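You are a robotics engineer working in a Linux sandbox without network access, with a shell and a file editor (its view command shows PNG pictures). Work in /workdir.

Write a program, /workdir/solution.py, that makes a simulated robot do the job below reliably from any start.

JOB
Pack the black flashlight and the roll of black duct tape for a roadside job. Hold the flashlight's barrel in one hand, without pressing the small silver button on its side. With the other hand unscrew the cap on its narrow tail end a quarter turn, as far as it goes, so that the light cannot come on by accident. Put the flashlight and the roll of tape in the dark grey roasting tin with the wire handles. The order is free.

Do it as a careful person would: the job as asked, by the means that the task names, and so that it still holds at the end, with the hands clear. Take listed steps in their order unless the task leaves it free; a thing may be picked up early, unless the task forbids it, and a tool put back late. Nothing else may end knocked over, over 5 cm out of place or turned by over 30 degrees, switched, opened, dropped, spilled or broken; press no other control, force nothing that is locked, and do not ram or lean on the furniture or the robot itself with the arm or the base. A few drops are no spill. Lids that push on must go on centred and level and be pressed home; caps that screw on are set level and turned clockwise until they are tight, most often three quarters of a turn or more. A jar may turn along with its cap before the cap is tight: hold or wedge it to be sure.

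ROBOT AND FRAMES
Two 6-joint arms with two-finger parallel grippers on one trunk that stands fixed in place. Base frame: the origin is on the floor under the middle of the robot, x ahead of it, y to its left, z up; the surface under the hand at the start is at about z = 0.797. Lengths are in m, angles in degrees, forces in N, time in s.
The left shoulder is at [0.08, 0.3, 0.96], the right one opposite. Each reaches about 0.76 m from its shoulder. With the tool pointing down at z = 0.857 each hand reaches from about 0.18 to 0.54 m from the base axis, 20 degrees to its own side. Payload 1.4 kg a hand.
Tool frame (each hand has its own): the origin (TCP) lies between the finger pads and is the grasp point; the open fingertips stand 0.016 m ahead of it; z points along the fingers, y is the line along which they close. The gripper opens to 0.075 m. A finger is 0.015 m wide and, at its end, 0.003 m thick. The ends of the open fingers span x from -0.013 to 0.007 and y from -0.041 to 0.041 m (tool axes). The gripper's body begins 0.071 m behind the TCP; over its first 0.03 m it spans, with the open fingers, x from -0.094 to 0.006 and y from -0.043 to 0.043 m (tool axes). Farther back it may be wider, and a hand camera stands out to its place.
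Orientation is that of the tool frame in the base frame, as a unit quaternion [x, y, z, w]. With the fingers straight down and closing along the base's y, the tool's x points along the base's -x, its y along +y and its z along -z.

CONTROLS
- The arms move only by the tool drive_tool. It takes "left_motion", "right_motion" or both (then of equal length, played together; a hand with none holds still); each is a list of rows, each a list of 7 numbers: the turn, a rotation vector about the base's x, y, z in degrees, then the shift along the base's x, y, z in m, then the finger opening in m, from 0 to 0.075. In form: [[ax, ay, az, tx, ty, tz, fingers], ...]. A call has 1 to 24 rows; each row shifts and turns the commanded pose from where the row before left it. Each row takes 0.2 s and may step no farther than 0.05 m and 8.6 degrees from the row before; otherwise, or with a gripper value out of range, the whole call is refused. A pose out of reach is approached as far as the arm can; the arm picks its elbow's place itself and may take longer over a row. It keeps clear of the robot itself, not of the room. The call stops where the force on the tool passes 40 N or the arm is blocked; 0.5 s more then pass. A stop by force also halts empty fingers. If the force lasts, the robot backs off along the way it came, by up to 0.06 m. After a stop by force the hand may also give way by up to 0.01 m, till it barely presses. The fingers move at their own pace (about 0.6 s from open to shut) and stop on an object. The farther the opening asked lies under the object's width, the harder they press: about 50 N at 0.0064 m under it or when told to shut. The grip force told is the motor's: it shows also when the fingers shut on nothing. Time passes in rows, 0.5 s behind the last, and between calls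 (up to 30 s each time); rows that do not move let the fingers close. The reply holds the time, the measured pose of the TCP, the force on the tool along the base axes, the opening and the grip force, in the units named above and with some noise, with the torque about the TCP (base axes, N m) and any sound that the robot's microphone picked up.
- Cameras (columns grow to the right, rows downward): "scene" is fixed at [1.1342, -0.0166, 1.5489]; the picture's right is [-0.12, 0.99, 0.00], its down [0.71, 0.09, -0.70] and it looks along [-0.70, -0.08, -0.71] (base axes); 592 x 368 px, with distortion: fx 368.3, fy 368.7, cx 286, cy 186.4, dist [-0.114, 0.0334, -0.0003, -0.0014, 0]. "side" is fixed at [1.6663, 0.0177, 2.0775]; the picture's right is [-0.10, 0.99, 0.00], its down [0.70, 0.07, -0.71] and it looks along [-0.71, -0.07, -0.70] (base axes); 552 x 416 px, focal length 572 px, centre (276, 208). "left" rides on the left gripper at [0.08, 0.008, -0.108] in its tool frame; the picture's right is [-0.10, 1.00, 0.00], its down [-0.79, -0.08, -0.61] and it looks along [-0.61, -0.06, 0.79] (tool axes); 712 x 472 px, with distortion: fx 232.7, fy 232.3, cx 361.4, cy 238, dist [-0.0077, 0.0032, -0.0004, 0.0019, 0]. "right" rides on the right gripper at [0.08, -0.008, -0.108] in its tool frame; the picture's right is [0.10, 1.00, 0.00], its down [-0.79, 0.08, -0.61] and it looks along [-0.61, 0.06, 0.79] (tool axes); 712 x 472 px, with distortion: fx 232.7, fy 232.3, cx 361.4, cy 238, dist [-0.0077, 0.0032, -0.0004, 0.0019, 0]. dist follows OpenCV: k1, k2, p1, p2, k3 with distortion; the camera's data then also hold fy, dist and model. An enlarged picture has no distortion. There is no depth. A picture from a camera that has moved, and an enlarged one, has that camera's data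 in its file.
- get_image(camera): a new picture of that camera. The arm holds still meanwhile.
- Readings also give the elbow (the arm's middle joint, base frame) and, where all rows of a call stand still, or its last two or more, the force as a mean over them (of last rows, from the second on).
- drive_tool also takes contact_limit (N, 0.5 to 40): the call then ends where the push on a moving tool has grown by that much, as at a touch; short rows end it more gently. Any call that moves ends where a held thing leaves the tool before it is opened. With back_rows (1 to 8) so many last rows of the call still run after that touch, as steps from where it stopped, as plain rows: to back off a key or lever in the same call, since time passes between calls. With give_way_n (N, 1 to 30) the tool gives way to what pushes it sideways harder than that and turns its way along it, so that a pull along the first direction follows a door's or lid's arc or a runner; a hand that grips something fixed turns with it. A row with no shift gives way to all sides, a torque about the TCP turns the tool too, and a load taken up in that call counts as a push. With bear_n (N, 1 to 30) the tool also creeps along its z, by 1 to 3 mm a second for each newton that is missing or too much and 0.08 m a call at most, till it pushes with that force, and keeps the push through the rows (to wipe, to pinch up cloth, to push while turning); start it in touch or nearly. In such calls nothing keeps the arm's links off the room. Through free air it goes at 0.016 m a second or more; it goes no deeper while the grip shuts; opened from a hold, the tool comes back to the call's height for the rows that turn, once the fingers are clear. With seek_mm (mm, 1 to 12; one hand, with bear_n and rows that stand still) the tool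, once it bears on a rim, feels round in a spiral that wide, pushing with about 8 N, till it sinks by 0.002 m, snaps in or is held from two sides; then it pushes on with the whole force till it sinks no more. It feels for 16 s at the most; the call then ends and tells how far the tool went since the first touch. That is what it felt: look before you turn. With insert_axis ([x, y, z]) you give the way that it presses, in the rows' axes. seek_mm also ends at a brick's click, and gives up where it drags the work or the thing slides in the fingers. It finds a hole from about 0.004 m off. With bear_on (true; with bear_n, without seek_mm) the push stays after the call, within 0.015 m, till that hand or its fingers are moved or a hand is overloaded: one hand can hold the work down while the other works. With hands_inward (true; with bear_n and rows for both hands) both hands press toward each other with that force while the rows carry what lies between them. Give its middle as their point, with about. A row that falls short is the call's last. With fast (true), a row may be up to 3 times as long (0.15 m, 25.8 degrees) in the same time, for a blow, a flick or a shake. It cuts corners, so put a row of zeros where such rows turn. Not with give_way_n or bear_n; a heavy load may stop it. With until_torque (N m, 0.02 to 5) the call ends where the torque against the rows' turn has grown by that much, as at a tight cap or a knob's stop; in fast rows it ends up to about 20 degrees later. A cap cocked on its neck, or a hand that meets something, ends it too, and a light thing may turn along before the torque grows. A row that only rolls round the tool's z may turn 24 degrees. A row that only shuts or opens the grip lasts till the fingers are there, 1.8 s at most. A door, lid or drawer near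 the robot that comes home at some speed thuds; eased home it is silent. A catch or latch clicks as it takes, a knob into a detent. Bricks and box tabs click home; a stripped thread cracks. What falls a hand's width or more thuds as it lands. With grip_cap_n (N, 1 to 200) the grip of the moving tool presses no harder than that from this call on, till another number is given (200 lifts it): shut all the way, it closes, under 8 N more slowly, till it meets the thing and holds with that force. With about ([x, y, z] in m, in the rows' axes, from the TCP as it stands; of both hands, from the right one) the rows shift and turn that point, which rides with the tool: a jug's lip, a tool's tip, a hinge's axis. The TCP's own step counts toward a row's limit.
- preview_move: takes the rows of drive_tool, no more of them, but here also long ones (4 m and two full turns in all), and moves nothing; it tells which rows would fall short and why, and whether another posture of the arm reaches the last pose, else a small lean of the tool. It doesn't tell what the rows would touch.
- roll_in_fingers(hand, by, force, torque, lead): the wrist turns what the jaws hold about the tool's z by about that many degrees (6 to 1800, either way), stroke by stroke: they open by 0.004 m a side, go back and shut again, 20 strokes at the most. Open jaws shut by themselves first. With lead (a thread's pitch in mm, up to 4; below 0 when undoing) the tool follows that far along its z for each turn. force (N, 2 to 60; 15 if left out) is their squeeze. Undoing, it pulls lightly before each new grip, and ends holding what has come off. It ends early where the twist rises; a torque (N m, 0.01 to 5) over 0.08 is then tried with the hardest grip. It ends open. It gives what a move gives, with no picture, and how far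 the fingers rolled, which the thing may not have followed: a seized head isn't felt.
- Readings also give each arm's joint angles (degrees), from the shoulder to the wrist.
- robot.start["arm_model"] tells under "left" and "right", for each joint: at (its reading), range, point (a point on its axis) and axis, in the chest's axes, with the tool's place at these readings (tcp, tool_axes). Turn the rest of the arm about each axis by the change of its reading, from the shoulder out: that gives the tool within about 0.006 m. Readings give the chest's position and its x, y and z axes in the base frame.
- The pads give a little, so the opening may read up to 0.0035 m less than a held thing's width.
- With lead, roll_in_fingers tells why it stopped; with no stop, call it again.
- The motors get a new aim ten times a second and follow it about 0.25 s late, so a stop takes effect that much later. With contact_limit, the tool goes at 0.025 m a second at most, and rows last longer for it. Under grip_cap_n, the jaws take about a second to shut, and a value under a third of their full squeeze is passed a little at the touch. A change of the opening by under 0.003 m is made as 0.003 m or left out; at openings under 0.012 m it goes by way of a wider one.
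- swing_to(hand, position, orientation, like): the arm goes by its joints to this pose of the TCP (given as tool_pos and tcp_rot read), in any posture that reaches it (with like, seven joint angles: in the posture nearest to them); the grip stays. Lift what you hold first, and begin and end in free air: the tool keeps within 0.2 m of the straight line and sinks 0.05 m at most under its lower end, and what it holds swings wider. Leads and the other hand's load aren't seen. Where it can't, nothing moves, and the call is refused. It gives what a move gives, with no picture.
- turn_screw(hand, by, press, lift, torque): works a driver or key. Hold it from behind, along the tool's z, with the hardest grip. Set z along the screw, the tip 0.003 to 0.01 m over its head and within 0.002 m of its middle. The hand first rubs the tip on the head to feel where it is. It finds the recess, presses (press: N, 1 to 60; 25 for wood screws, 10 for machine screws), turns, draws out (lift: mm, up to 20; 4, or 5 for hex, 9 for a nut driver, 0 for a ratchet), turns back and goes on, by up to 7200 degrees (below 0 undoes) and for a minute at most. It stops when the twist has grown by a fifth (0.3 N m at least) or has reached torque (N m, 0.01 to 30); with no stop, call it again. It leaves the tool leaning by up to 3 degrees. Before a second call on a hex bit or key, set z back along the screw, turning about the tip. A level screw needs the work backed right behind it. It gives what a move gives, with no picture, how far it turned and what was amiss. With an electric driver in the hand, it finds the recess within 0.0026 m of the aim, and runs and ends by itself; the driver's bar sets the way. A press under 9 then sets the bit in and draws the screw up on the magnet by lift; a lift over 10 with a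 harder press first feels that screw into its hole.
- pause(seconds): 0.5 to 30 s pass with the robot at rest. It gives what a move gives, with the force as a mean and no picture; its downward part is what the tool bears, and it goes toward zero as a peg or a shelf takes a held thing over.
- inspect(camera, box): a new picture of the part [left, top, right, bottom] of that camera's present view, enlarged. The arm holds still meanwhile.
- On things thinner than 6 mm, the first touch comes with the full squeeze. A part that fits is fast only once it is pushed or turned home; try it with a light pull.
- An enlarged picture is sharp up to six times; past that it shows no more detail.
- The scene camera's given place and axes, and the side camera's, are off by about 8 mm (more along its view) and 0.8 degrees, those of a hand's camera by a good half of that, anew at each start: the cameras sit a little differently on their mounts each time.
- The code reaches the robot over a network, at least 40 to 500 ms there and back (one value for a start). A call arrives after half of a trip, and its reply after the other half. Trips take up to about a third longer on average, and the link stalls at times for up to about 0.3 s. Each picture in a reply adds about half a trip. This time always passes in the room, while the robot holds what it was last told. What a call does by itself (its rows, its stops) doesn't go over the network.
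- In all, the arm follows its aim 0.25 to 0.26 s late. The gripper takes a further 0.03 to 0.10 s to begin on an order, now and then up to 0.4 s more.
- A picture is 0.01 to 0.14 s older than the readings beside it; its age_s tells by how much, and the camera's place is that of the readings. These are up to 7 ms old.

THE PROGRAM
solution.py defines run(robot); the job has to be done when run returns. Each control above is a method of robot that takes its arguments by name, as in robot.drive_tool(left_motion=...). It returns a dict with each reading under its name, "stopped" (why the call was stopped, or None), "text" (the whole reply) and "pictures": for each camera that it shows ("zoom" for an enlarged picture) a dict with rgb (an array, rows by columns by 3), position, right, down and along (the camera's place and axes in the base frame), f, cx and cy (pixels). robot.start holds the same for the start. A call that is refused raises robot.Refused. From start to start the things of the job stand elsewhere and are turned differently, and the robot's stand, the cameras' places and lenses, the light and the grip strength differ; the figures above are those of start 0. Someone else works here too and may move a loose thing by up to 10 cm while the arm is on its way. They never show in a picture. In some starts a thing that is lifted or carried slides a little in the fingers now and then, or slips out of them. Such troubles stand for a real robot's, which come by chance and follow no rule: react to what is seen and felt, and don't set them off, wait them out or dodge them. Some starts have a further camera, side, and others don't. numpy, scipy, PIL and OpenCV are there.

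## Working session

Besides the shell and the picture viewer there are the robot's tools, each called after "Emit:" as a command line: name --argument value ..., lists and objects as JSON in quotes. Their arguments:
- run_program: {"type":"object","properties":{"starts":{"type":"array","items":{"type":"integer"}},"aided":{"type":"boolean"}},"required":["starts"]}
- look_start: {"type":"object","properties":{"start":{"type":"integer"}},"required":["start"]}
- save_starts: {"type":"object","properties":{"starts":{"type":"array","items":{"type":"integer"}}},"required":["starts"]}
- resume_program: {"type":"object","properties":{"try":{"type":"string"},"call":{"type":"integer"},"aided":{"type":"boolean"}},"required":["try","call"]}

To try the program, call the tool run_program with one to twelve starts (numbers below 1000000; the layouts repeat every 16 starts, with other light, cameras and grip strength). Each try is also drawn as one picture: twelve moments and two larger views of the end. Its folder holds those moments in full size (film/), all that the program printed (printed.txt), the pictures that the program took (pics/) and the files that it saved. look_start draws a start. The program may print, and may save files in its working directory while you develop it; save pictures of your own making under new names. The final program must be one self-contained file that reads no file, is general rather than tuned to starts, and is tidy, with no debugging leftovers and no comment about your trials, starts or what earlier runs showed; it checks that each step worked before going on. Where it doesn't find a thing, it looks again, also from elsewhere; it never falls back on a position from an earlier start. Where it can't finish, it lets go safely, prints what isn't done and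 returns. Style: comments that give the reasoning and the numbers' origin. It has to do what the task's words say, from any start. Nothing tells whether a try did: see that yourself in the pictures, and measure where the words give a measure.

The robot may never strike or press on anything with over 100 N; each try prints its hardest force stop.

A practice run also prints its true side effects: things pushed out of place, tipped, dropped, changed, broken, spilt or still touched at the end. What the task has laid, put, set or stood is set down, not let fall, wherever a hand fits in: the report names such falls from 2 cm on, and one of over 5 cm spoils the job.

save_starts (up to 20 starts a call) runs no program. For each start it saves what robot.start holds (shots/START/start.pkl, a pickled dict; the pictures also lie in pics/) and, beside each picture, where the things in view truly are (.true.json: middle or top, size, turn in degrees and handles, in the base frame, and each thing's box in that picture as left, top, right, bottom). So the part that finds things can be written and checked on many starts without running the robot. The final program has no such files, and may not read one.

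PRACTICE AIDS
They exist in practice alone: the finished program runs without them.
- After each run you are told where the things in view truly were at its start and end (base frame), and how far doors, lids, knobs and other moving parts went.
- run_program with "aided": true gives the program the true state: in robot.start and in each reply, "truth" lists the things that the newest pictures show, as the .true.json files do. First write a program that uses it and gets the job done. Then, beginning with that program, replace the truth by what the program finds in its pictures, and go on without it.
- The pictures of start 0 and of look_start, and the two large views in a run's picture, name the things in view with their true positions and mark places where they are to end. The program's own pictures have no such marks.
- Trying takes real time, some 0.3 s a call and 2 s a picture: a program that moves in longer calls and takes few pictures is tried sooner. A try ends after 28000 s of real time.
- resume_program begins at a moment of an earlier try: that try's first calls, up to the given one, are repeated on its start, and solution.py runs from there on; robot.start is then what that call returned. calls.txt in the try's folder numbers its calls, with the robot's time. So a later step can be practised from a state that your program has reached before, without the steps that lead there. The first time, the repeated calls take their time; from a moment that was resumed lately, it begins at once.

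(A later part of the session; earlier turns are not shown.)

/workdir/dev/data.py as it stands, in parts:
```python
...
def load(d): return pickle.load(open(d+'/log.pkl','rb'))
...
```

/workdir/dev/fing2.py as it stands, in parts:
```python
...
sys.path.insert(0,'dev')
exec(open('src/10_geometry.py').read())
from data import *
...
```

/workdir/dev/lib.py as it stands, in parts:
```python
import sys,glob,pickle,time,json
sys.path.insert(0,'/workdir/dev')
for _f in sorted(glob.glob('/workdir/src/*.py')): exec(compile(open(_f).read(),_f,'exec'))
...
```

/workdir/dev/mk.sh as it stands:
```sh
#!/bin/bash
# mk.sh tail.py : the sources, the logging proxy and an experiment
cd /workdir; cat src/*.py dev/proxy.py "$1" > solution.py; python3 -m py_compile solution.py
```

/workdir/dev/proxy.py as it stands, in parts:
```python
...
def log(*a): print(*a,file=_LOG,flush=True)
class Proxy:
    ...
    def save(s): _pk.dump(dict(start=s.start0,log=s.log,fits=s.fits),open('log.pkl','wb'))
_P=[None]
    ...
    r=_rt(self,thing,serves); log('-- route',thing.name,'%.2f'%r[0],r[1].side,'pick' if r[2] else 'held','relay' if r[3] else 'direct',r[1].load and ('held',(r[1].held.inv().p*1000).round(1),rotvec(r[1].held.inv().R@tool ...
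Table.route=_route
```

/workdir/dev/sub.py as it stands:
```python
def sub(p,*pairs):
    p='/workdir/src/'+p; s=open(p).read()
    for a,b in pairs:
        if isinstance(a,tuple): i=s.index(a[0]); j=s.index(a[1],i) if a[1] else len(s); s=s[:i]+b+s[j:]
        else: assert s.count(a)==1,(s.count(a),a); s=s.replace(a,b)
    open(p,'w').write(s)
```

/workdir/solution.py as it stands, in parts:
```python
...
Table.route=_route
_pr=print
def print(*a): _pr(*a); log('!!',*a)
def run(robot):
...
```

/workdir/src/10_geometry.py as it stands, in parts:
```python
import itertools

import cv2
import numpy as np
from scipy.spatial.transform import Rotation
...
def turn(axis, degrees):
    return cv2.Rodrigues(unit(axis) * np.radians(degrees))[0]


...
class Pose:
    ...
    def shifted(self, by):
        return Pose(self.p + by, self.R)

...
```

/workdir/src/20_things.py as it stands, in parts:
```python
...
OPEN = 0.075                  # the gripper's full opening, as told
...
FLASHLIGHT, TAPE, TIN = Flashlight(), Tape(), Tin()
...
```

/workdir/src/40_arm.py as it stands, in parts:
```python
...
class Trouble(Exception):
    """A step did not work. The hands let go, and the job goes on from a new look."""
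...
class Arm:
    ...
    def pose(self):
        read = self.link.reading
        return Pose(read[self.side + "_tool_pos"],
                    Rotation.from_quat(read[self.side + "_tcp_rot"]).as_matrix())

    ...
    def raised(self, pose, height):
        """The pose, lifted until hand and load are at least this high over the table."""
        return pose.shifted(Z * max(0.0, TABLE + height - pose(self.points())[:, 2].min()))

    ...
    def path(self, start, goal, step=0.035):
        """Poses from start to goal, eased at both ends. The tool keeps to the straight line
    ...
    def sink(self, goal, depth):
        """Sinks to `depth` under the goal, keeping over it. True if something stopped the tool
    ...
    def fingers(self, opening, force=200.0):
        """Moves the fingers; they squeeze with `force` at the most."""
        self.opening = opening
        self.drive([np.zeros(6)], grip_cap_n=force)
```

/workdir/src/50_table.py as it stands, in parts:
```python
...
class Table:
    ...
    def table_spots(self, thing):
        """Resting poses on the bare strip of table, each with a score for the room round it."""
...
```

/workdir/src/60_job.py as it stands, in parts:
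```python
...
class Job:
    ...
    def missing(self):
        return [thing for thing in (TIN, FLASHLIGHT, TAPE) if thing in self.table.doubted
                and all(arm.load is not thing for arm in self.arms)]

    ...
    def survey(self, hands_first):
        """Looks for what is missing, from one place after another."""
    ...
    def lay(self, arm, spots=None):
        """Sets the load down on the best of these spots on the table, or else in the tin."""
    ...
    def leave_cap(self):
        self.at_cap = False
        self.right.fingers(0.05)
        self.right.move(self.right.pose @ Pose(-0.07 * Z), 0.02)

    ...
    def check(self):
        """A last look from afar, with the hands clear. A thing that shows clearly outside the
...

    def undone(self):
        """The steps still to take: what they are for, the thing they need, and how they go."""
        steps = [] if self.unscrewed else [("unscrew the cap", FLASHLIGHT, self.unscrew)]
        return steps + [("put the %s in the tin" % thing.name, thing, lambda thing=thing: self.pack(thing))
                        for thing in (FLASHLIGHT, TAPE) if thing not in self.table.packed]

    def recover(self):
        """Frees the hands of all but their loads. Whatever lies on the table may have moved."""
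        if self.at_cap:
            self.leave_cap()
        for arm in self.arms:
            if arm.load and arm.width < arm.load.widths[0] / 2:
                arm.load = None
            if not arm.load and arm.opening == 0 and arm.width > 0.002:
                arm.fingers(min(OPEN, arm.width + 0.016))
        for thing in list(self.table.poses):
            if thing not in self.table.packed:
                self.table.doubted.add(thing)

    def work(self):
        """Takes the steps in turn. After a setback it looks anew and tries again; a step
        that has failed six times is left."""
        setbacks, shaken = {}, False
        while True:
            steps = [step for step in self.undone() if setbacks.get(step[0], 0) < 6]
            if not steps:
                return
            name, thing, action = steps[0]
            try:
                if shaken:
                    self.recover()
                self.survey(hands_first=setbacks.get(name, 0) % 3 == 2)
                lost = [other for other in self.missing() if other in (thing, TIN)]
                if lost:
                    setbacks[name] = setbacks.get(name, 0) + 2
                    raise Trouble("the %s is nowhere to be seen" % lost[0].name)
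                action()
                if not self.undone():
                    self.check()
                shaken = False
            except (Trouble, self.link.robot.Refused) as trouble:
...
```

Emit:
run_program --starts '[13,1,3,5,8,14]' --aided true

```text
start 13: the program crashed; ended at 1 s after 1 calls; force stops 0; side effects: none; picture: runs/015_start13/film.png
truly, at the start (base frame, m): flashlight middle [0.472, 0.038, 0.814], turned 45.0 degrees; lockout tail cap middle [0.416, 0.094, 0.81], turned to -0.0 degrees (shut 0.0, open 90.0); roasting tin middle [0.468, -0.313, 0.822], turned -94.0 degrees; duct tape roll middle [0.751, 0.013, 0.824], turned 71.0 degrees; flashlight button middle [0.485, 0.025, 0.831], slid to -0.0 (shut 0.0, open 0.002); steel parts dish middle [0.74, 0.26, 0.818], turned -90.0 degrees; sponge middle [0.71, 0.48, 0.813]; trim clip tool middle [0.786, -0.152, 0.813], turned -90.0 degrees; near left captive bolt middle [0.742, -0.427, 0.847], slid to -0.0 (shut 0.0, open 0.01); universal joint middle [0.805, -0.372, 0.807], turned 57.0 degrees; pliers handle middle [0.811, -0.316, 0.805], turned to -0.0 degrees (shut 0.0, open 22.0); hose pliers middle [0.822, -0.298, 0.805], turned -90.0 degrees; port gasket middle [0.781, -0.488, 0.869], turned -90.0 degrees; near second captive bolt middle [0.734, -0.568, 0.842], slid to -0.0 (shut 0.0, open 0.01); swivel drive middle [0.814, -0.386, 0.807], turned to 0.0 degrees (shut -10.0, open 115.0); magnetic pick-up tool middle [0.848, -0.325, 0.812], turned 140.0 degrees
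truly, at the end (base frame, m): flashlight middle [0.472, 0.038, 0.814], turned 45.0 degrees; lockout tail cap middle [0.416, 0.094, 0.81], turned to -0.0 degrees (shut 0.0, open 90.0); roasting tin middle [0.468, -0.313, 0.822], turned -94.0 degrees; duct tape roll middle [0.751, 0.013, 0.824], turned 71.0 degrees; flashlight button middle [0.485, 0.025, 0.831], slid to -0.0 (shut 0.0, open 0.002); steel parts dish middle [0.74, 0.26, 0.818], turned -90.0 degrees; trim clip tool middle [0.786, -0.152, 0.813], turned -90.0 degrees; near left captive bolt middle [0.742, -0.427, 0.847], slid to -0.0 (shut 0.0, open 0.01); sponge middle [0.71, 0.48, 0.813]; universal joint middle [0.805, -0.372, 0.807], turned 57.0 degrees; pliers handle middle [0.811, -0.316, 0.805], turned to -0.0 degrees (shut 0.0, open 22.0); hose pliers middle [0.822, -0.298, 0.805], turned -90.0 degrees; port gasket middle [0.781, -0.488, 0.869], turned -90.0 degrees; near second captive bolt middle [0.734, -0.568, 0.842], slid to -0.0 (shut 0.0, open 0.01); swivel drive middle [0.814, -0.386, 0.807], turned to 0.0 degrees (shut -10.0, open 115.0); magnetic pick-up tool middle [0.848, -0.325, 0.812], turned 140.0 degrees
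truly, parts that move: lockout tail cap turns from 0 (shut) to 90 (open) degrees: -0 at the start, -0 to -0 on the way, -0 at the end; flashlight button slides from 0 (shut) to 2 (open) mm: -0 at the start, -0 to -0 on the way, -0 at the end; near left captive bolt slides from 0 (shut) to 10 (open) mm: -0 at the start, -0 to -0 on the way, -0 at the end; pliers handle turns from 0 (shut) to 22 (open) degrees: -0 at the start, -0 to -0 on the way, -0 at the end; near second captive bolt slides from 0 (shut) to 10 (open) mm: -0 at the start, -0 to -0 on the way, -0 at the end; swivel drive turns from -10 (shut) to 115 (open) degrees: 0 at the start, 0 to 0 on the way, 0 at the end
Traceback (most recent call last):
  File "solution.py", line 1390, in run
    job=Job(P); job.prepare(); job.work()
                ~~~~~~~~~~~^^
  File "solution.py", line 940, in prepare
    self.park(arm)
    ~~~~~~~~~^^^^^
  File "solution.py", line 1044, in park
    self.cross(arm, goal)
    ~~~~~~~~~~^^^^^^^^^^^
  File "solution.py", line 1036, in cross
    arm.move(stop)
    ~~~~~~~~^^^^^^
  File "solution.py", line 681, in move
    self.drive(steps(self.path(self.pose, goal, step)))
    ~~~~~~~~~~^^^^^^^^^^^^^^^^^^^^^^^^^^^^^^^^^^^^^^^^^
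  File "solution.py", line 636, in drive
    reply = self.link.drive(**{self.side + "_motion": rows[first:first + 24]}, **options)
  File "solution.py", line 568, in drive
    self.reading = self.robot.drive_tool(**arguments)
                   ~~~~~~~~~~~~~~~~~~~~~^^^^^^^^^^^^^
  File "solution.py", line 1345, in call
    log(f"  #{s.n} {r['time']:.0f}s {h[0].upper()} {len(m or [])}x d{(t[3:6]*1000).round().astype(int)} r{t[:3].round().astype(int)} ->",(np.array(r[h+'_tool_pos'])*1000).round(1),'q',np.array(r[h+'_joint angles'])[[0,1,3,4,5,6]].round().astype(int),'F',np.array(r[h+'_wrist_force']).round().astype(int),'w',r[h+'_gripper_width'],round(r[h+'_finger_force']),o or '',extra or '',cap)
    ~~~^^^^^^^^^^^^^^^^^^^^^^^^^^^^^^^^^^^^^^^^^^^^^^^^^^^^^^^^^^^^^^^^^^^^^^^^^^^^^^^^^^^^^^^^^^^^^^^^^^^^^^^^^^^^^^^^^^^^^^^^^^^^^^^^^^^^^^^^^^^^^^^^^^^^^^^^^^^^^^^^^^^^^^^^^^^^^^^^^^^^^^^^^^^^^^^^^^^^^^^^^^^^^^^^^^^^^^^^^^^^^^^^^^^^^^^^^^^^^^^^^^^^^^^^^^^^^^^^^^^^^^^^^^^^^^^^^^^^^^^^^^^^^^^^^^^^^^^^^^^^^^^^^^^^^^^^^^^^^^^^^^^^^^^^^^^^^^^^^^^^^^^^^^^^^^^^^^^^^^^^^^^^^^^^^^^^^^^
  File "solution.py", line 1323, in log
    def log(*a): print(*a,file=_LOG,flush=True)
                 ~~~~~^^^^^^^^^^^^^^^^^^^^^^^^^
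TypeError: print() got an unexpected keyword argument 'file'

start 1: the program crashed; ended at 1 s after 1 calls; force stops 0; side effects: none; picture: runs/015_start1/film.png
truly, at the start (base frame, m): flashlight middle [0.472, 0.038, 0.814], turned 45.0 degrees; lockout tail cap middle [0.416, 0.094, 0.81], turned to 0.0 degrees (shut 0.0, open 90.0); roasting tin middle [0.448, -0.249, 0.822], turned 93.0 degrees; duct tape roll middle [0.739, 0.024, 0.824], turned -24.0 degrees; flashlight button middle [0.485, 0.025, 0.831], slid to -0.0 (shut 0.0, open 0.002); steel parts dish middle [0.74, 0.26, 0.818], turned -90.0 degrees; near left captive bolt middle [0.742, -0.427, 0.847], slid to -0.0 (shut 0.0, open 0.01); trim clip tool middle [0.786, -0.152, 0.813], turned -90.0 degrees; sponge middle [0.71, 0.48, 0.813]; universal joint middle [0.805, -0.372, 0.807], turned 57.0 degrees; pliers handle middle [0.811, -0.316, 0.805], turned to -0.0 degrees (shut 0.0, open 22.0); hose pliers middle [0.822, -0.298, 0.805], turned -90.0 degrees; port gasket middle [0.781, -0.488, 0.869], turned -90.0 degrees; near second captive bolt middle [0.734, -0.568, 0.842], slid to -0.0 (shut 0.0, open 0.01); swivel drive middle [0.814, -0.386, 0.807], turned to 0.0 degrees (shut -10.0, open 115.0); rail bolt middle [0.77, -0.547, 0.853], turned -90.0 degrees
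truly, at the end (base frame, m): flashlight middle [0.472, 0.038, 0.814], turned 45.0 degrees; lockout tail cap middle [0.416, 0.094, 0.81], turned to 0.0 degrees (shut 0.0, open 90.0); roasting tin middle [0.448, -0.249, 0.822], turned 93.0 degrees; duct tape roll middle [0.739, 0.024, 0.824], turned -24.0 degrees; flashlight button middle [0.485, 0.025, 0.831], slid to -0.0 (shut 0.0, open 0.002); steel parts dish middle [0.74, 0.26, 0.818], turned -90.0 degrees; near left captive bolt middle [0.742, -0.427, 0.847], slid to -0.0 (shut 0.0, open 0.01); trim clip tool middle [0.786, -0.152, 0.813], turned -90.0 degrees; sponge middle [0.71, 0.48, 0.813]; universal joint middle [0.805, -0.372, 0.807], turned 57.0 degrees; pliers handle middle [0.811, -0.316, 0.805], turned to -0.0 degrees (shut 0.0, open 22.0); hose pliers middle [0.822, -0.298, 0.805], turned -90.0 degrees; port gasket middle [0.781, -0.488, 0.869], turned -90.0 degrees; near second captive bolt middle [0.734, -0.568, 0.842], slid to -0.0 (shut 0.0, open 0.01); swivel drive middle [0.814, -0.386, 0.807], turned to 0.0 degrees (shut -10.0, open 115.0); rail bolt middle [0.77, -0.547, 0.853], turned -90.0 degrees
truly, parts that move: lockout tail cap turns from 0 (shut) to 90 (open) degrees: 0 at the start, 0 to 0 on the way, 0 at the end; flashlight button slides from 0 (shut) to 2 (open) mm: -0 at the start, -0 to -0 on the way, -0 at the end; near left captive bolt slides from 0 (shut) to 10 (open) mm: -0 at the start, -0 to -0 on the way, -0 at the end; pliers handle turns from 0 (shut) to 22 (open) degrees: -0 at the start, -0 to -0 on the way, -0 at the end; near second captive bolt slides from 0 (shut) to 10 (open) mm: -0 at the start, -0 to -0 on the way, -0 at the end; swivel drive turns from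 -10 (shut) to 115 (open) degrees: 0 at the start, 0 to 0 on the way, 0 at the end
Traceback (most recent call last):
  File "solution.py", line 1390, in run
    job=Job(P); job.prepare(); job.work()
                ~~~~~~~~~~~^^
  File "solution.py", line 940, in prepare
    self.park(arm)
    ~~~~~~~~~^^^^^
  File "solution.py", line 1044, in park
    self.cross(arm, goal)
    ~~~~~~~~~~^^^^^^^^^^^
  File "solution.py", line 1036, in cross
    arm.move(stop)
    ~~~~~~~~^^^^^^
  File "solution.py", line 681, in move
    self.drive(steps(self.path(self.pose, goal, step)))
    ~~~~~~~~~~^^^^^^^^^^^^^^^^^^^^^^^^^^^^^^^^^^^^^^^^^
  File "solution.py", line 636, in drive
    reply = self.link.drive(**{self.side + "_motion": rows[first:first + 24]}, **options)
  File "solution.py", line 568, in drive
    self.reading = self.robot.drive_tool(**arguments)
                   ~~~~~~~~~~~~~~~~~~~~~^^^^^^^^^^^^^
  File "solution.py", line 1345, in call
    log(f"  #{s.n} {r['time']:.0f}s {h[0].upper()} {len(m or [])}x d{(t[3:6]*1000).round().astype(int)} r{t[:3].round().astype(int)} ->",(np.array(r[h+'_tool_pos'])*1000).round(1),'q',np.array(r[h+'_joint angles'])[[0,1,3,4,5,6]].round().astype(int),'F',np.array(r[h+'_wrist_force']).round().astype(int),'w',r[h+'_gripper_width'],round(r[h+'_finger_force']),o or '',extra or '',cap)
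    ~~~^^^^^^^^^^^^^^^^^^^^^^^^^^^^^^^^^^^^^^^^^^^^^^^^^^^^^^^^^^^^^^^^^^^^^^^^^^^^^^^^^^^^^^^^^^^^^^^^^^^^^^^^^^^^^^^^^^^^^^^^^^^^^^^^^^^^^^^^^^^^^^^^^^^^^^^^^^^^^^^^^^^^^^^^^^^^^^^^^^^^^^^^^^^^^^^^^^^^^^^^^^^^^^^^^^^^^^^^^^^^^^^^^^^^^^^^^^^^^^^^^^^^^^^^^^^^^^^^^^^^^^^^^^^^^^^^^^^^^^^^^^^^^^^^^^^^^^^^^^^^^^^^^^^^^^^^^^^^^^^^^^^^^^^^^^^^^^^^^^^^^^^^^^^^^^^^^^^^^^^^^^^^^^^^^^^^^^^
  File "solution.py", line 1323, in log
    def log(*a): print(*a,file=_LOG,flush=True)
                 ~~~~~^^^^^^^^^^^^^^^^^^^^^^^^^
TypeError: print() got an unexpected keyword argument 'file'

start 3: the program crashed; ended at 1 s after 1 calls; force stops 0; side effects: none; picture: runs/015_start3/film.png
truly, at the start (base frame, m): flashlight middle [0.522, 0.188, 0.814], turned 45.0 degrees; lockout tail cap middle [0.466, 0.244, 0.81], turned to -0.0 degrees (shut 0.0, open 90.0); roasting tin middle [0.504, -0.13, 0.822], turned 93.0 degrees; duct tape roll middle [0.72, 0.1, 0.824], turned -90.0 degrees; near left captive bolt middle [0.792, -0.277, 0.847], slid to -0.0 (shut 0.0, open 0.01); near second captive bolt middle [0.784, -0.418, 0.842], slid to -0.0 (shut 0.0, open 0.01); steel parts dish middle [0.79, 0.41, 0.818], turned -90.0 degrees; port gasket middle [0.831, -0.338, 0.869], turned -90.0 degrees
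truly, at the end (base frame, m): flashlight middle [0.522, 0.188, 0.814], turned 45.0 degrees; lockout tail cap middle [0.466, 0.244, 0.81], turned to -0.0 degrees (shut 0.0, open 90.0); roasting tin middle [0.504, -0.13, 0.822], turned 93.0 degrees; duct tape roll middle [0.72, 0.1, 0.824], turned -90.0 degrees; near left captive bolt middle [0.792, -0.277, 0.847], slid to -0.0 (shut 0.0, open 0.01); near second captive bolt middle [0.784, -0.418, 0.842], slid to -0.0 (shut 0.0, open 0.01); steel parts dish middle [0.79, 0.41, 0.818], turned -90.0 degrees; port gasket middle [0.831, -0.338, 0.869], turned -90.0 degrees
truly, parts that move: lockout tail cap turns from 0 (shut) to 90 (open) degrees: -0 at the start, -0 to -0 on the way, -0 at the end; near left captive bolt slides from 0 (shut) to 10 (open) mm: -0 at the start, -0 to -0 on the way, -0 at the end; near second captive bolt slides from 0 (shut) to 10 (open) mm: -0 at the start, -0 to -0 on the way, -0 at the end
Traceback (most recent call last):
  File "solution.py", line 1390, in run
    job=Job(P); job.prepare(); job.work()
                ~~~~~~~~~~~^^
  File "solution.py", line 940, in prepare
    self.park(arm)
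    ~~~~~~~~~^^^^^
  File "solution.py", line 1044, in park
    self.cross(arm, goal)
    ~~~~~~~~~~^^^^^^^^^^^
  File "solution.py", line 1036, in cross
    arm.move(stop)
    ~~~~~~~~^^^^^^
  File "solution.py", line 681, in move
    self.drive(steps(self.path(self.pose, goal, step)))
    ~~~~~~~~~~^^^^^^^^^^^^^^^^^^^^^^^^^^^^^^^^^^^^^^^^^
  File "solution.py", line 636, in drive
    reply = self.link.drive(**{self.side + "_motion": rows[first:first + 24]}, **options)
  File "solution.py", line 568, in drive
    self.reading = self.robot.drive_tool(**arguments)
                   ~~~~~~~~~~~~~~~~~~~~~^^^^^^^^^^^^^
  File "solution.py", line 1345, in call
    log(f"  #{s.n} {r['time']:.0f}s {h[0].upper()} {len(m or [])}x d{(t[3:6]*1000).round().astype(int)} r{t[:3].round().astype(int)} ->",(np.array(r[h+'_tool_pos'])*1000).round(1),'q',np.array(r[h+'_joint angles'])[[0,1,3,4,5,6]].round().astype(int),'F',np.array(r[h+'_wrist_force']).round().astype(int),'w',r[h+'_gripper_width'],round(r[h+'_finger_force']),o or '',extra or '',cap)
    ~~~^^^^^^^^^^^^^^^^^^^^^^^^^^^^^^^^^^^^^^^^^^^^^^^^^^^^^^^^^^^^^^^^^^^^^^^^^^^^^^^^^^^^^^^^^^^^^^^^^^^^^^^^^^^^^^^^^^^^^^^^^^^^^^^^^^^^^^^^^^^^^^^^^^^^^^^^^^^^^^^^^^^^^^^^^^^^^^^^^^^^^^^^^^^^^^^^^^^^^^^^^^^^^^^^^^^^^^^^^^^^^^^^^^^^^^^^^^^^^^^^^^^^^^^^^^^^^^^^^^^^^^^^^^^^^^^^^^^^^^^^^^^^^^^^^^^^^^^^^^^^^^^^^^^^^^^^^^^^^^^^^^^^^^^^^^^^^^^^^^^^^^^^^^^^^^^^^^^^^^^^^^^^^^^^^^^^^^^
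  File "solution.py", line 1323, in log
    def log(*a): print(*a,file=_LOG,flush=True)
                 ~~~~~^^^^^^^^^^^^^^^^^^^^^^^^^
TypeError: print() got an unexpected keyword argument 'file'

start 5: the program crashed; ended at 1 s after 1 calls; force stops 0; side effects: none; picture: runs/015_start5/film.png
truly, at the start (base frame, m): flashlight middle [0.472, 0.138, 0.814], turned 45.0 degrees; lockout tail cap middle [0.416, 0.194, 0.81], turned to -0.0 degrees (shut 0.0, open 90.0); roasting tin middle [0.436, -0.179, 0.822], turned -99.0 degrees; duct tape roll middle [0.708, 0.12, 0.824], turned -179.0 degrees; flashlight button middle [0.485, 0.125, 0.831], slid to -0.0 (shut 0.0, open 0.002); near left captive bolt middle [0.742, -0.327, 0.847], slid to -0.0 (shut 0.0, open 0.01); steel parts dish middle [0.74, 0.36, 0.818], turned -90.0 degrees; port gasket middle [0.781, -0.388, 0.869], turned -90.0 degrees; rail bolt middle [0.77, -0.447, 0.853], turned -90.0 degrees; trim clip tool middle [0.786, -0.052, 0.813], turned -90.0 degrees; universal joint middle [0.805, -0.272, 0.807], turned 57.0 degrees; swivel drive middle [0.814, -0.286, 0.807], turned to 0.0 degrees (shut -10.0, open 115.0); sponge middle [0.71, 0.58, 0.813]; pliers handle middle [0.811, -0.216, 0.805], turned to -0.0 degrees (shut 0.0, open 22.0); hose pliers middle [0.822, -0.198, 0.805], turned -90.0 degrees; port gasket middle [0.834, -0.338, 0.869], turned -90.0 degrees
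truly, at the end (base frame, m): flashlight middle [0.472, 0.138, 0.814], turned 45.0 degrees; lockout tail cap middle [0.416, 0.194, 0.81], turned to -0.0 degrees (shut 0.0, open 90.0); roasting tin middle [0.436, -0.179, 0.822], turned -99.0 degrees; duct tape roll middle [0.708, 0.12, 0.824], turned -179.0 degrees; flashlight button middle [0.485, 0.125, 0.831], slid to -0.0 (shut 0.0, open 0.002); near left captive bolt middle [0.742, -0.327, 0.847], slid to -0.0 (shut 0.0, open 0.01); steel parts dish middle [0.74, 0.36, 0.818], turned -90.0 degrees; port gasket middle [0.781, -0.388, 0.869], turned -90.0 degrees; rail bolt middle [0.77, -0.447, 0.853], turned -90.0 degrees; trim clip tool middle [0.786, -0.052, 0.813], turned -90.0 degrees; universal joint middle [0.805, -0.272, 0.807], turned 57.0 degrees; swivel drive middle [0.814, -0.286, 0.807], turned to 0.0 degrees (shut -10.0, open 115.0); pliers handle middle [0.811, -0.216, 0.805], turned to -0.0 degrees (shut 0.0, open 22.0); sponge middle [0.71, 0.58, 0.813]; hose pliers middle [0.822, -0.198, 0.805], turned -90.0 degrees; port gasket middle [0.834, -0.338, 0.869], turned -90.0 degrees
truly, parts that move: lockout tail cap turns from 0 (shut) to 90 (open) degrees: -0 at the start, -0 to -0 on the way, -0 at the end; flashlight button slides from 0 (shut) to 2 (open) mm: -0 at the start, -0 to -0 on the way, -0 at the end; near left captive bolt slides from 0 (shut) to 10 (open) mm: -0 at the start, -0 to -0 on the way, -0 at the end; swivel drive turns from -10 (shut) to 115 (open) degrees: 0 at the start, 0 to 0 on the way, 0 at the end; pliers handle turns from 0 (shut) to 22 (open) degrees: -0 at the start, -0 to -0 on the way, -0 at the end
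Traceback (most recent call last):
  File "solution.py", line 1390, in run
    job=Job(P); job.prepare(); job.work()
                ~~~~~~~~~~~^^
  File "solution.py", line 940, in prepare
    self.park(arm)
    ~~~~~~~~~^^^^^
  File "solution.py", line 1044, in park
    self.cross(arm, goal)
    ~~~~~~~~~~^^^^^^^^^^^
  File "solution.py", line 1036, in cross
    arm.move(stop)
    ~~~~~~~~^^^^^^
  File "solution.py", line 681, in move
    self.drive(steps(self.path(self.pose, goal, step)))
    ~~~~~~~~~~^^^^^^^^^^^^^^^^^^^^^^^^^^^^^^^^^^^^^^^^^
  File "solution.py", line 636, in drive
    reply = self.link.drive(**{self.side + "_motion": rows[first:first + 24]}, **options)
  File "solution.py", line 568, in drive
    self.reading = self.robot.drive_tool(**arguments)
                   ~~~~~~~~~~~~~~~~~~~~~^^^^^^^^^^^^^
  File "solution.py", line 1345, in call
    log(f"  #{s.n} {r['time']:.0f}s {h[0].upper()} {len(m or [])}x d{(t[3:6]*1000).round().astype(int)} r{t[:3].round().astype(int)} ->",(np.array(r[h+'_tool_pos'])*1000).round(1),'q',np.array(r[h+'_joint angles'])[[0,1,3,4,5,6]].round().astype(int),'F',np.array(r[h+'_wrist_force']).round().astype(int),'w',r[h+'_gripper_width'],round(r[h+'_finger_force']),o or '',extra or '',cap)
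    ~~~^^^^^^^^^^^^^^^^^^^^^^^^^^^^^^^^^^^^^^^^^^^^^^^^^^^^^^^^^^^^^^^^^^^^^^^^^^^^^^^^^^^^^^^^^^^^^^^^^^^^^^^^^^^^^^^^^^^^^^^^^^^^^^^^^^^^^^^^^^^^^^^^^^^^^^^^^^^^^^^^^^^^^^^^^^^^^^^^^^^^^^^^^^^^^^^^^^^^^^^^^^^^^^^^^^^^^^^^^^^^^^^^^^^^^^^^^^^^^^^^^^^^^^^^^^^^^^^^^^^^^^^^^^^^^^^^^^^^^^^^^^^^^^^^^^^^^^^^^^^^^^^^^^^^^^^^^^^^^^^^^^^^^^^^^^^^^^^^^^^^^^^^^^^^^^^^^^^^^^^^^^^^^^^^^^^^^^^
  File "solution.py", line 1323, in log
    def log(*a): print(*a,file=_LOG,flush=True)
                 ~~~~~^^^^^^^^^^^^^^^^^^^^^^^^^
TypeError: print() got an unexpected keyword argument 'file'

start 8: the program crashed; ended at 1 s after 1 calls; force stops 0; side effects: none; picture: runs/015_start8/film.png
truly, at the start (base frame, m): flashlight middle [0.472, 0.238, 0.814], turned 45.0 degrees; lockout tail cap middle [0.416, 0.294, 0.81], turned to 0.0 degrees (shut 0.0, open 90.0); roasting tin middle [0.485, -0.194, 0.822], turned 103.0 degrees; duct tape roll middle [0.728, 0.222, 0.824], turned -87.0 degrees; near second captive bolt middle [0.734, -0.368, 0.842], slid to -0.0 (shut 0.0, open 0.01); near left captive bolt middle [0.742, -0.227, 0.847], slid to -0.0 (shut 0.0, open 0.01); rail bolt middle [0.77, -0.347, 0.853], turned -90.0 degrees; port gasket middle [0.781, -0.288, 0.869], turned -90.0 degrees; steel parts dish middle [0.74, 0.46, 0.818], turned -90.0 degrees; near third captive bolt middle [0.75, -0.47, 0.842], slid to -0.0 (shut 0.0, open 0.01); port gasket middle [0.797, -0.392, 0.869], turned -90.0 degrees; rail bolt middle [0.785, -0.455, 0.853], turned -90.0 degrees; universal joint middle [0.805, -0.172, 0.807], turned 57.0 degrees; intake manifold middle [0.823, -0.378, 0.835], turned -90.0 degrees; swivel drive middle [0.814, -0.186, 0.807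], turned to 0.0 degrees (shut -10.0, open 115.0); port gasket middle [0.834, -0.238, 0.869], turned -90.0 degrees
truly, at the end (base frame, m): flashlight middle [0.472, 0.238, 0.814], turned 45.0 degrees; lockout tail cap middle [0.416, 0.294, 0.81], turned to 0.0 degrees (shut 0.0, open 90.0); roasting tin middle [0.485, -0.194, 0.822], turned 103.0 degrees; duct tape roll middle [0.728, 0.222, 0.824], turned -87.0 degrees; near second captive bolt middle [0.734, -0.368, 0.842], slid to -0.0 (shut 0.0, open 0.01); near left captive bolt middle [0.742, -0.227, 0.847], slid to -0.0 (shut 0.0, open 0.01); rail bolt middle [0.77, -0.347, 0.853], turned -90.0 degrees; port gasket middle [0.781, -0.288, 0.869], turned -90.0 degrees; steel parts dish middle [0.74, 0.46, 0.818], turned -90.0 degrees; near third captive bolt middle [0.75, -0.47, 0.842], slid to -0.0 (shut 0.0, open 0.01); port gasket middle [0.797, -0.392, 0.869], turned -90.0 degrees; rail bolt middle [0.785, -0.455, 0.853], turned -90.0 degrees; universal joint middle [0.805, -0.172, 0.807], turned 57.0 degrees; intake manifold middle [0.823, -0.378, 0.835], turned -90.0 degrees; swivel drive middle [0.814, -0.186, 0.807], turned to 0.0 degrees (shut -10.0, open 115.0); port gasket middle [0.834, -0.238, 0.869], turned -90.0 degrees
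truly, parts that move: lockout tail cap turns from 0 (shut) to 90 (open) degrees: 0 at the start, 0 to 0 on the way, 0 at the end; near second captive bolt slides from 0 (shut) to 10 (open) mm: -0 at the start, -0 to -0 on the way, -0 at the end; near left captive bolt slides from 0 (shut) to 10 (open) mm: -0 at the start, -0 to -0 on the way, -0 at the end; near third captive bolt slides from 0 (shut) to 10 (open) mm: -0 at the start, -0 to -0 on the way, -0 at the end; swivel drive turns from -10 (shut) to 115 (open) degrees: 0 at the start, 0 to 0 on the way, 0 at the end
Traceback (most recent call last):
  File "solution.py", line 1390, in run
    job=Job(P); job.prepare(); job.work()
                ~~~~~~~~~~~^^
  File "solution.py", line 940, in prepare
    self.park(arm)
    ~~~~~~~~~^^^^^
  File "solution.py", line 1044, in park
    self.cross(arm, goal)
    ~~~~~~~~~~^^^^^^^^^^^
  File "solution.py", line 1036, in cross
    arm.move(stop)
    ~~~~~~~~^^^^^^
  File "solution.py", line 681, in move
    self.drive(steps(self.path(self.pose, goal, step)))
    ~~~~~~~~~~^^^^^^^^^^^^^^^^^^^^^^^^^^^^^^^^^^^^^^^^^
  File "solution.py", line 636, in drive
    reply = self.link.drive(**{self.side + "_motion": rows[first:first + 24]}, **options)
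  File "solution.py", line 568, in drive
    self.reading = self.robot.drive_tool(**arguments)
                   ~~~~~~~~~~~~~~~~~~~~~^^^^^^^^^^^^^
  File "solution.py", line 1345, in call
    log(f"  #{s.n} {r['time']:.0f}s {h[0].upper()} {len(m or [])}x d{(t[3:6]*1000).round().astype(int)} r{t[:3].round().astype(int)} ->",(np.array(r[h+'_tool_pos'])*1000).round(1),'q',np.array(r[h+'_joint angles'])[[0,1,3,4,5,6]].round().astype(int),'F',np.array(r[h+'_wrist_force']).round().astype(int),'w',r[h+'_gripper_width'],round(r[h+'_finger_force']),o or '',extra or '',cap)
    ~~~^^^^^^^^^^^^^^^^^^^^^^^^^^^^^^^^^^^^^^^^^^^^^^^^^^^^^^^^^^^^^^^^^^^^^^^^^^^^^^^^^^^^^^^^^^^^^^^^^^^^^^^^^^^^^^^^^^^^^^^^^^^^^^^^^^^^^^^^^^^^^^^^^^^^^^^^^^^^^^^^^^^^^^^^^^^^^^^^^^^^^^^^^^^^^^^^^^^^^^^^^^^^^^^^^^^^^^^^^^^^^^^^^^^^^^^^^^^^^^^^^^^^^^^^^^^^^^^^^^^^^^^^^^^^^^^^^^^^^^^^^^^^^^^^^^^^^^^^^^^^^^^^^^^^^^^^^^^^^^^^^^^^^^^^^^^^^^^^^^^^^^^^^^^^^^^^^^^^^^^^^^^^^^^^^^^^^^^
  File "solution.py", line 1323, in log
    def log(*a): print(*a,file=_LOG,flush=True)
                 ~~~~~^^^^^^^^^^^^^^^^^^^^^^^^^
TypeError: print() got an unexpected keyword argument 'file'

start 14: the program crashed; ended at 1 s after 1 calls; force stops 0; side effects: none; picture: runs/015_start14/film.png
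truly, at the start (base frame, m): flashlight middle [0.522, 0.188, 0.814], turned 45.0 degrees; lockout tail cap middle [0.466, 0.244, 0.81], turned to 0.0 degrees (shut 0.0, open 90.0); roasting tin middle [0.518, -0.033, 0.822], turned 176.0 degrees; duct tape roll middle [0.755, 0.165, 0.824], turned 71.0 degrees; flashlight button middle [0.535, 0.175, 0.831], slid to -0.0 (shut 0.0, open 0.002); near left captive bolt middle [0.792, -0.277, 0.847], slid to -0.0 (shut 0.0, open 0.01); steel parts dish middle [0.79, 0.41, 0.818], turned -90.0 degrees; rail bolt middle [0.82, -0.397, 0.853], turned -90.0 degrees; port gasket middle [0.831, -0.338, 0.869], turned -90.0 degrees
truly, at the end (base frame, m): flashlight middle [0.522, 0.188, 0.814], turned 45.0 degrees; lockout tail cap middle [0.466, 0.244, 0.81], turned to 0.0 degrees (shut 0.0, open 90.0); roasting tin middle [0.518, -0.033, 0.822], turned 176.0 degrees; duct tape roll middle [0.755, 0.165, 0.824], turned 71.0 degrees; flashlight button middle [0.535, 0.175, 0.831], slid to -0.0 (shut 0.0, open 0.002); near left captive bolt middle [0.792, -0.277, 0.847], slid to -0.0 (shut 0.0, open 0.01); steel parts dish middle [0.79, 0.41, 0.818], turned -90.0 degrees; rail bolt middle [0.82, -0.397, 0.853], turned -90.0 degrees; port gasket middle [0.831, -0.338, 0.869], turned -90.0 degrees
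truly, parts that move: lockout tail cap turns from 0 (shut) to 90 (open) degrees: 0 at the start, 0 to 0 on the way, 0 at the end; flashlight button slides from 0 (shut) to 2 (open) mm: -0 at the start, -0 to -0 on the way, -0 at the end; near left captive bolt slides from 0 (shut) to 10 (open) mm: -0 at the start, -0 to -0 on the way, -0 at the end
Traceback (most recent call last):
  File "solution.py", line 1390, in run
    job=Job(P); job.prepare(); job.work()
                ~~~~~~~~~~~^^
  File "solution.py", line 940, in prepare
    self.park(arm)
    ~~~~~~~~~^^^^^
  File "solution.py", line 1044, in park
    self.cross(arm, goal)
    ~~~~~~~~~~^^^^^^^^^^^
  File "solution.py", line 1036, in cross
    arm.move(stop)
    ~~~~~~~~^^^^^^
  File "solution.py", line 681, in move
    self.drive(steps(self.path(self.pose, goal, step)))
    ~~~~~~~~~~^^^^^^^^^^^^^^^^^^^^^^^^^^^^^^^^^^^^^^^^^
  File "solution.py", line 636, in drive
    reply = self.link.drive(**{self.side + "_motion": rows[first:first + 24]}, **options)
  File "solution.py", line 568, in drive
    self.reading = self.robot.drive_tool(**arguments)
                   ~~~~~~~~~~~~~~~~~~~~~^^^^^^^^^^^^^
  File "solution.py", line 1345, in call
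    log(f"  #{s.n} {r['time']:.0f}s {h[0].upper()} {len(m or [])}x d{(t[3:6]*1000).round().astype(int)} r{t[:3].round().astype(int)} ->",(np.array(r[h+'_tool_pos'])*1000).round(1),'q',np.array(r[h+'_joint angles'])[[0,1,3,4,5,6]].round().astype(int),'F',np.array(r[h+'_wrist_force']).round().astype(int),'w',r[h+'_gripper_width'],round(r[h+'_finger_force']),o or '',extra or '',cap)
    ~~~^^^^^^^^^^^^^^^^^^^^^^^^^^^^^^^^^^^^^^^^^^^^^^^^^^^^^^^^^^^^^^^^^^^^^^^^^^^^^^^^^^^^^^^^^^^^^^^^^^^^^^^^^^^^^^^^^^^^^^^^^^^^^^^^^^^^^^^^^^^^^^^^^^^^^^^^^^^^^^^^^^^^^^^^^^^^^^^^^^^^^^^^^^^^^^^^^^^^^^^^^^^^^^^^^^^^^^^^^^^^^^^^^^^^^^^^^^^^^^^^^^^^^^^^^^^^^^^^^^^^^^^^^^^^^^^^^^^^^^^^^^^^^^^^^^^^^^^^^^^^^^^^^^^^^^^^^^^^^^^^^^^^^^^^^^^^^^^^^^^^^^^^^^^^^^^^^^^^^^^^^^^^^^^^^^^^^^^
  File "solution.py", line 1323, in log
    def log(*a): print(*a,file=_LOG,flush=True)
                 ~~~~~^^^^^^^^^^^^^^^^^^^^^^^^^
TypeError: print() got an unexpected keyword argument 'file'
```

```bash
cd /workdir && cat > /tmp/ed.py <<'EOF'
import sys; sys.path.insert(0,'/workdir/dev')
from sub import sub
sub('60_job.py',(('    def undone(self):',None),'''    def undone(self):
        """The steps still to take: what they are for, the thing they need, and how they go."""
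        todo = [] if self.unscrewed else [("unscrew the cap", FLASHLIGHT, self.unscrew)]
        return todo + [("put the %s in the tin" % thing.name, thing, partial(self.pack, thing))
                       for thing in (FLASHLIGHT, TAPE) if thing not in self.table.packed]

    def attempt(self, name, action, *arguments):
        """Runs an action and tells whether it worked."""
        try:
            action(*arguments)
            return True
        except (Trouble, self.link.robot.Refused) as trouble:
            print("Setback (%s): %s." % (name, trouble))
            return False

    def recover(self):
        """Frees the hands of all but their loads. Whatever lies on the table may have moved."""
        if self.at_cap:
            self.leave_cap()
        for arm in self.arms:
            if arm.load and arm.width < arm.load.widths[0] / 2:
                arm.load = None
            if not arm.load and arm.opening == 0 and arm.width > 0.002:
                arm.fingers(min(OPEN, arm.width + 0.016))
        self.table.doubted |= set(self.table.poses) - set(self.table.packed)

    def step(self, thing, action, setbacks):
        self.survey(hands_first=setbacks % 3 == 2)
        for other in self.missing():
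            if other in (thing, TIN):
                raise Trouble("the %s is nowhere to be seen" % other.name)
        for arm in self.arms:
            if arm.load not in (None, thing):
                self.lay(arm, self.table.table_spots(arm.load))
        action()
        if not self.undone():
            self.check()

    def work(self):
        """Takes the steps in turn. After a setback it looks anew and tries again; a step
        that has failed six times is left."""
        setbacks = Counter()
        while todo := [step for step in self.undone() if setbacks[step[0]] < 6]:
            name, thing, action = todo[0]
            if not self.attempt(name, self.step, thing, action, setbacks[name]):
                setbacks[name] += 1
                self.attempt("free the hands", self.recover)

    def put_down(self, arm):
        """The last resort: lowers the load right where it is until it rests, and lets go."""
        arm.sink(arm.raised(arm.pose.shifted(-Z), 0.0), 0.03)
        arm.load = None
        arm.fingers(min(OPEN, arm.width + 0.016))

    def finish(self):
        """Leaves the hands empty and clear, and tells how the job stands."""
        for arm in self.arms:
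            if arm.load:
                self.attempt("let go", self.lay, arm, self.table.table_spots(arm.load))
            if arm.load:
                self.attempt("let go", self.put_down, arm)
            self.attempt("clear the hands", self.park, arm)
        names = [name for name, _, _ in self.undone()]
        print("Not done: %s." % "; ".join(names) if names else
              "The cap is at its stop, and the flashlight and the tape are in the tin.")


def run(robot):
    job = Job(robot)
    job.attempt("look round", job.prepare)
    job.work()
    job.finish()
'''))
sub('10_geometry.py',('import itertools\n','import itertools\nfrom collections import Counter\nfrom functools import partial\n'))
EOF
python3 /tmp/ed.py
python3 - <<'EOF'
p='/workdir/dev/proxy.py'; s=open(p).read()
s=s.replace("def log(*a): print(*a,file=_LOG,flush=True)","_pr=print\ndef log(*a): _pr(*a,file=_LOG,flush=True)").replace("Table.route=_route\n_pr=print\n","Table.route=_route\n")
open(p,'w').write(s)
EOF
cat > dev/e4.py <<'EOF'
_run=run
def run(robot):
    import traceback
    P=_P[0]=Proxy(robot)
    try: _run(P)
    except Exception as e:
        log(traceback.format_exc()); _pr('CRASH',repr(e),[ (f.name,f.lineno) for f in traceback.extract_tb(e.__traceback__)][-4:])
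    finally: P.save()
EOF
dev/mk.sh dev/e4.py; python3 -V
```

```text
Python 3.13.15
```

Emit:
run_program --starts '[13,3]' --aided true

```text
start 13: the program ran to its end; ended at 505 s after 250 calls; force stops 0; side effects: none; picture: runs/016_start13/film.png
truly, at the start (base frame, m): flashlight middle [0.472, 0.038, 0.814], turned 45.0 degrees; lockout tail cap middle [0.416, 0.094, 0.81], turned to -0.0 degrees (shut 0.0, open 90.0); roasting tin middle [0.468, -0.313, 0.822], turned -94.0 degrees; duct tape roll middle [0.751, 0.013, 0.824], turned 71.0 degrees; flashlight button middle [0.485, 0.025, 0.831], slid to -0.0 (shut 0.0, open 0.002); steel parts dish middle [0.74, 0.26, 0.818], turned -90.0 degrees; sponge middle [0.71, 0.48, 0.813]; trim clip tool middle [0.786, -0.152, 0.813], turned -90.0 degrees; near left captive bolt middle [0.742, -0.427, 0.847], slid to -0.0 (shut 0.0, open 0.01); universal joint middle [0.805, -0.372, 0.807], turned 57.0 degrees; pliers handle middle [0.811, -0.316, 0.805], turned to -0.0 degrees (shut 0.0, open 22.0); hose pliers middle [0.822, -0.298, 0.805], turned -90.0 degrees; port gasket middle [0.781, -0.488, 0.869], turned -90.0 degrees; near second captive bolt middle [0.734, -0.568, 0.842], slid to -0.0 (shut 0.0, open 0.01); swivel drive middle [0.814, -0.386, 0.807], turned to 0.0 degrees (shut -10.0, open 115.0); magnetic pick-up tool middle [0.848, -0.325, 0.812], turned 140.0 degrees
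truly, at the end (base frame, m): flashlight middle [0.474, -0.366, 0.818], turned 46.0 degrees; lockout tail cap middle [0.417, -0.31, 0.814], turned to 90.0 degrees (shut 0.0, open 90.0); roasting tin middle [0.468, -0.313, 0.822], turned -94.0 degrees; duct tape roll middle [0.482, -0.259, 0.825], turned 91.0 degrees; flashlight button middle [0.486, -0.378, 0.835], slid to -0.0 (shut 0.0, open 0.002); sponge middle [0.71, 0.48, 0.813]; near second captive bolt middle [0.734, -0.568, 0.842], slid to -0.0 (shut 0.0, open 0.01)
truly, parts that move: lockout tail cap turns from 0 (shut) to 90 (open) degrees: -0 at the start, -0 to 90 on the way, 90 at the end; flashlight button slides from 0 (shut) to 2 (open) mm: -0 at the start, -0 to -0 on the way, -0 at the end; near left captive bolt slides from 0 (shut) to 10 (open) mm: -0 at the start, -0 to -0 on the way, -0 at the end; pliers handle turns from 0 (shut) to 22 (open) degrees: -0 at the start, -0 to -0 on the way, -0 at the end; near second captive bolt slides from 0 (shut) to 10 (open) mm: -0 at the start, -0 to -0 on the way, -0 at the end; swivel drive turns from -10 (shut) to 115 (open) degrees: 0 at the start, 0 to 0 on the way, 0 at the end; far left captive bolt slides from 0 (shut) to 10 (open) mm: -0 at the start, -0 to -0 on the way, -0 at the end
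Setback (unscrew the cap): the right hand's camera does not show the cap.
Setback (put the flashlight in the tin): no hand can take the flashlight where it has to go.
Setback (put the flashlight in the tin): no hand can take the flashlight where it has to go.
Setback (put the flashlight in the tin): no hand can take the flashlight where it has to go.
Setback (put the flashlight in the tin): no hand can take the flashlight where it has to go.
Setback (put the flashlight in the tin): no hand can take the flashlight where it has to go.
Setback (put the flashlight in the tin): no hand can take the flashlight where it has to go.
Not done: put the flashlight in the tin.

start 3: the program ran to its end; ended at 473 s after 280 calls; force stops 0; side effects: none; picture: runs/016_start3/film.png
truly, at the start (base frame, m): flashlight middle [0.522, 0.188, 0.814], turned 45.0 degrees; lockout tail cap middle [0.466, 0.244, 0.81], turned to -0.0 degrees (shut 0.0, open 90.0); roasting tin middle [0.504, -0.13, 0.822], turned 93.0 degrees; duct tape roll middle [0.72, 0.1, 0.824], turned -90.0 degrees; near left captive bolt middle [0.792, -0.277, 0.847], slid to -0.0 (shut 0.0, open 0.01); near second captive bolt middle [0.784, -0.418, 0.842], slid to -0.0 (shut 0.0, open 0.01); steel parts dish middle [0.79, 0.41, 0.818], turned -90.0 degrees; port gasket middle [0.831, -0.338, 0.869], turned -90.0 degrees
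truly, at the end (base frame, m): flashlight middle [0.516, -0.104, 0.818], turned 53.0 degrees; lockout tail cap middle [0.452, -0.056, 0.814], turned to 90.0 degrees (shut 0.0, open 90.0); roasting tin middle [0.504, -0.13, 0.822], turned 93.0 degrees; duct tape roll middle [0.46, 0.065, 0.85], turned -72.0 degrees
truly, parts that move: lockout tail cap turns from 0 (shut) to 90 (open) degrees: -0 at the start, -0 to 90 on the way, 90 at the end; near left captive bolt slides from 0 (shut) to 10 (open) mm: -0 at the start, -0 to -0 on the way, -0 at the end; near second captive bolt slides from 0 (shut) to 10 (open) mm: -0 at the start, -0 to -0 on the way, -0 at the end; flashlight button slides from 0 (shut) to 2 (open) mm: -0 at the start, -0 to -0 on the way, -0 at the end; pliers handle turns from 0 (shut) to 22 (open) degrees: -0 at the start, -0 to -0 on the way, -0 at the end; swivel drive turns from -10 (shut) to 115 (open) degrees: 0 at the start, 0 to 0 on the way, 0 at the end; near third captive bolt slides from 0 (shut) to 10 (open) mm: -0 at the start, -0 to -0 on the way, -0 at the end
Setback (put the tape in the tin): the tape slipped out of the fingers.
Setback (put the tape in the tin): the tape is nowhere to be seen.
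Setback (put the tape in the tin): the tape is nowhere to be seen.
Setback (put the tape in the tin): the tape is nowhere to be seen.
Setback (put the tape in the tin): the tape is nowhere to be seen.
Setback (put the tape in the tin): the tape is nowhere to be seen.
Not done: put the tape in the tin.
```

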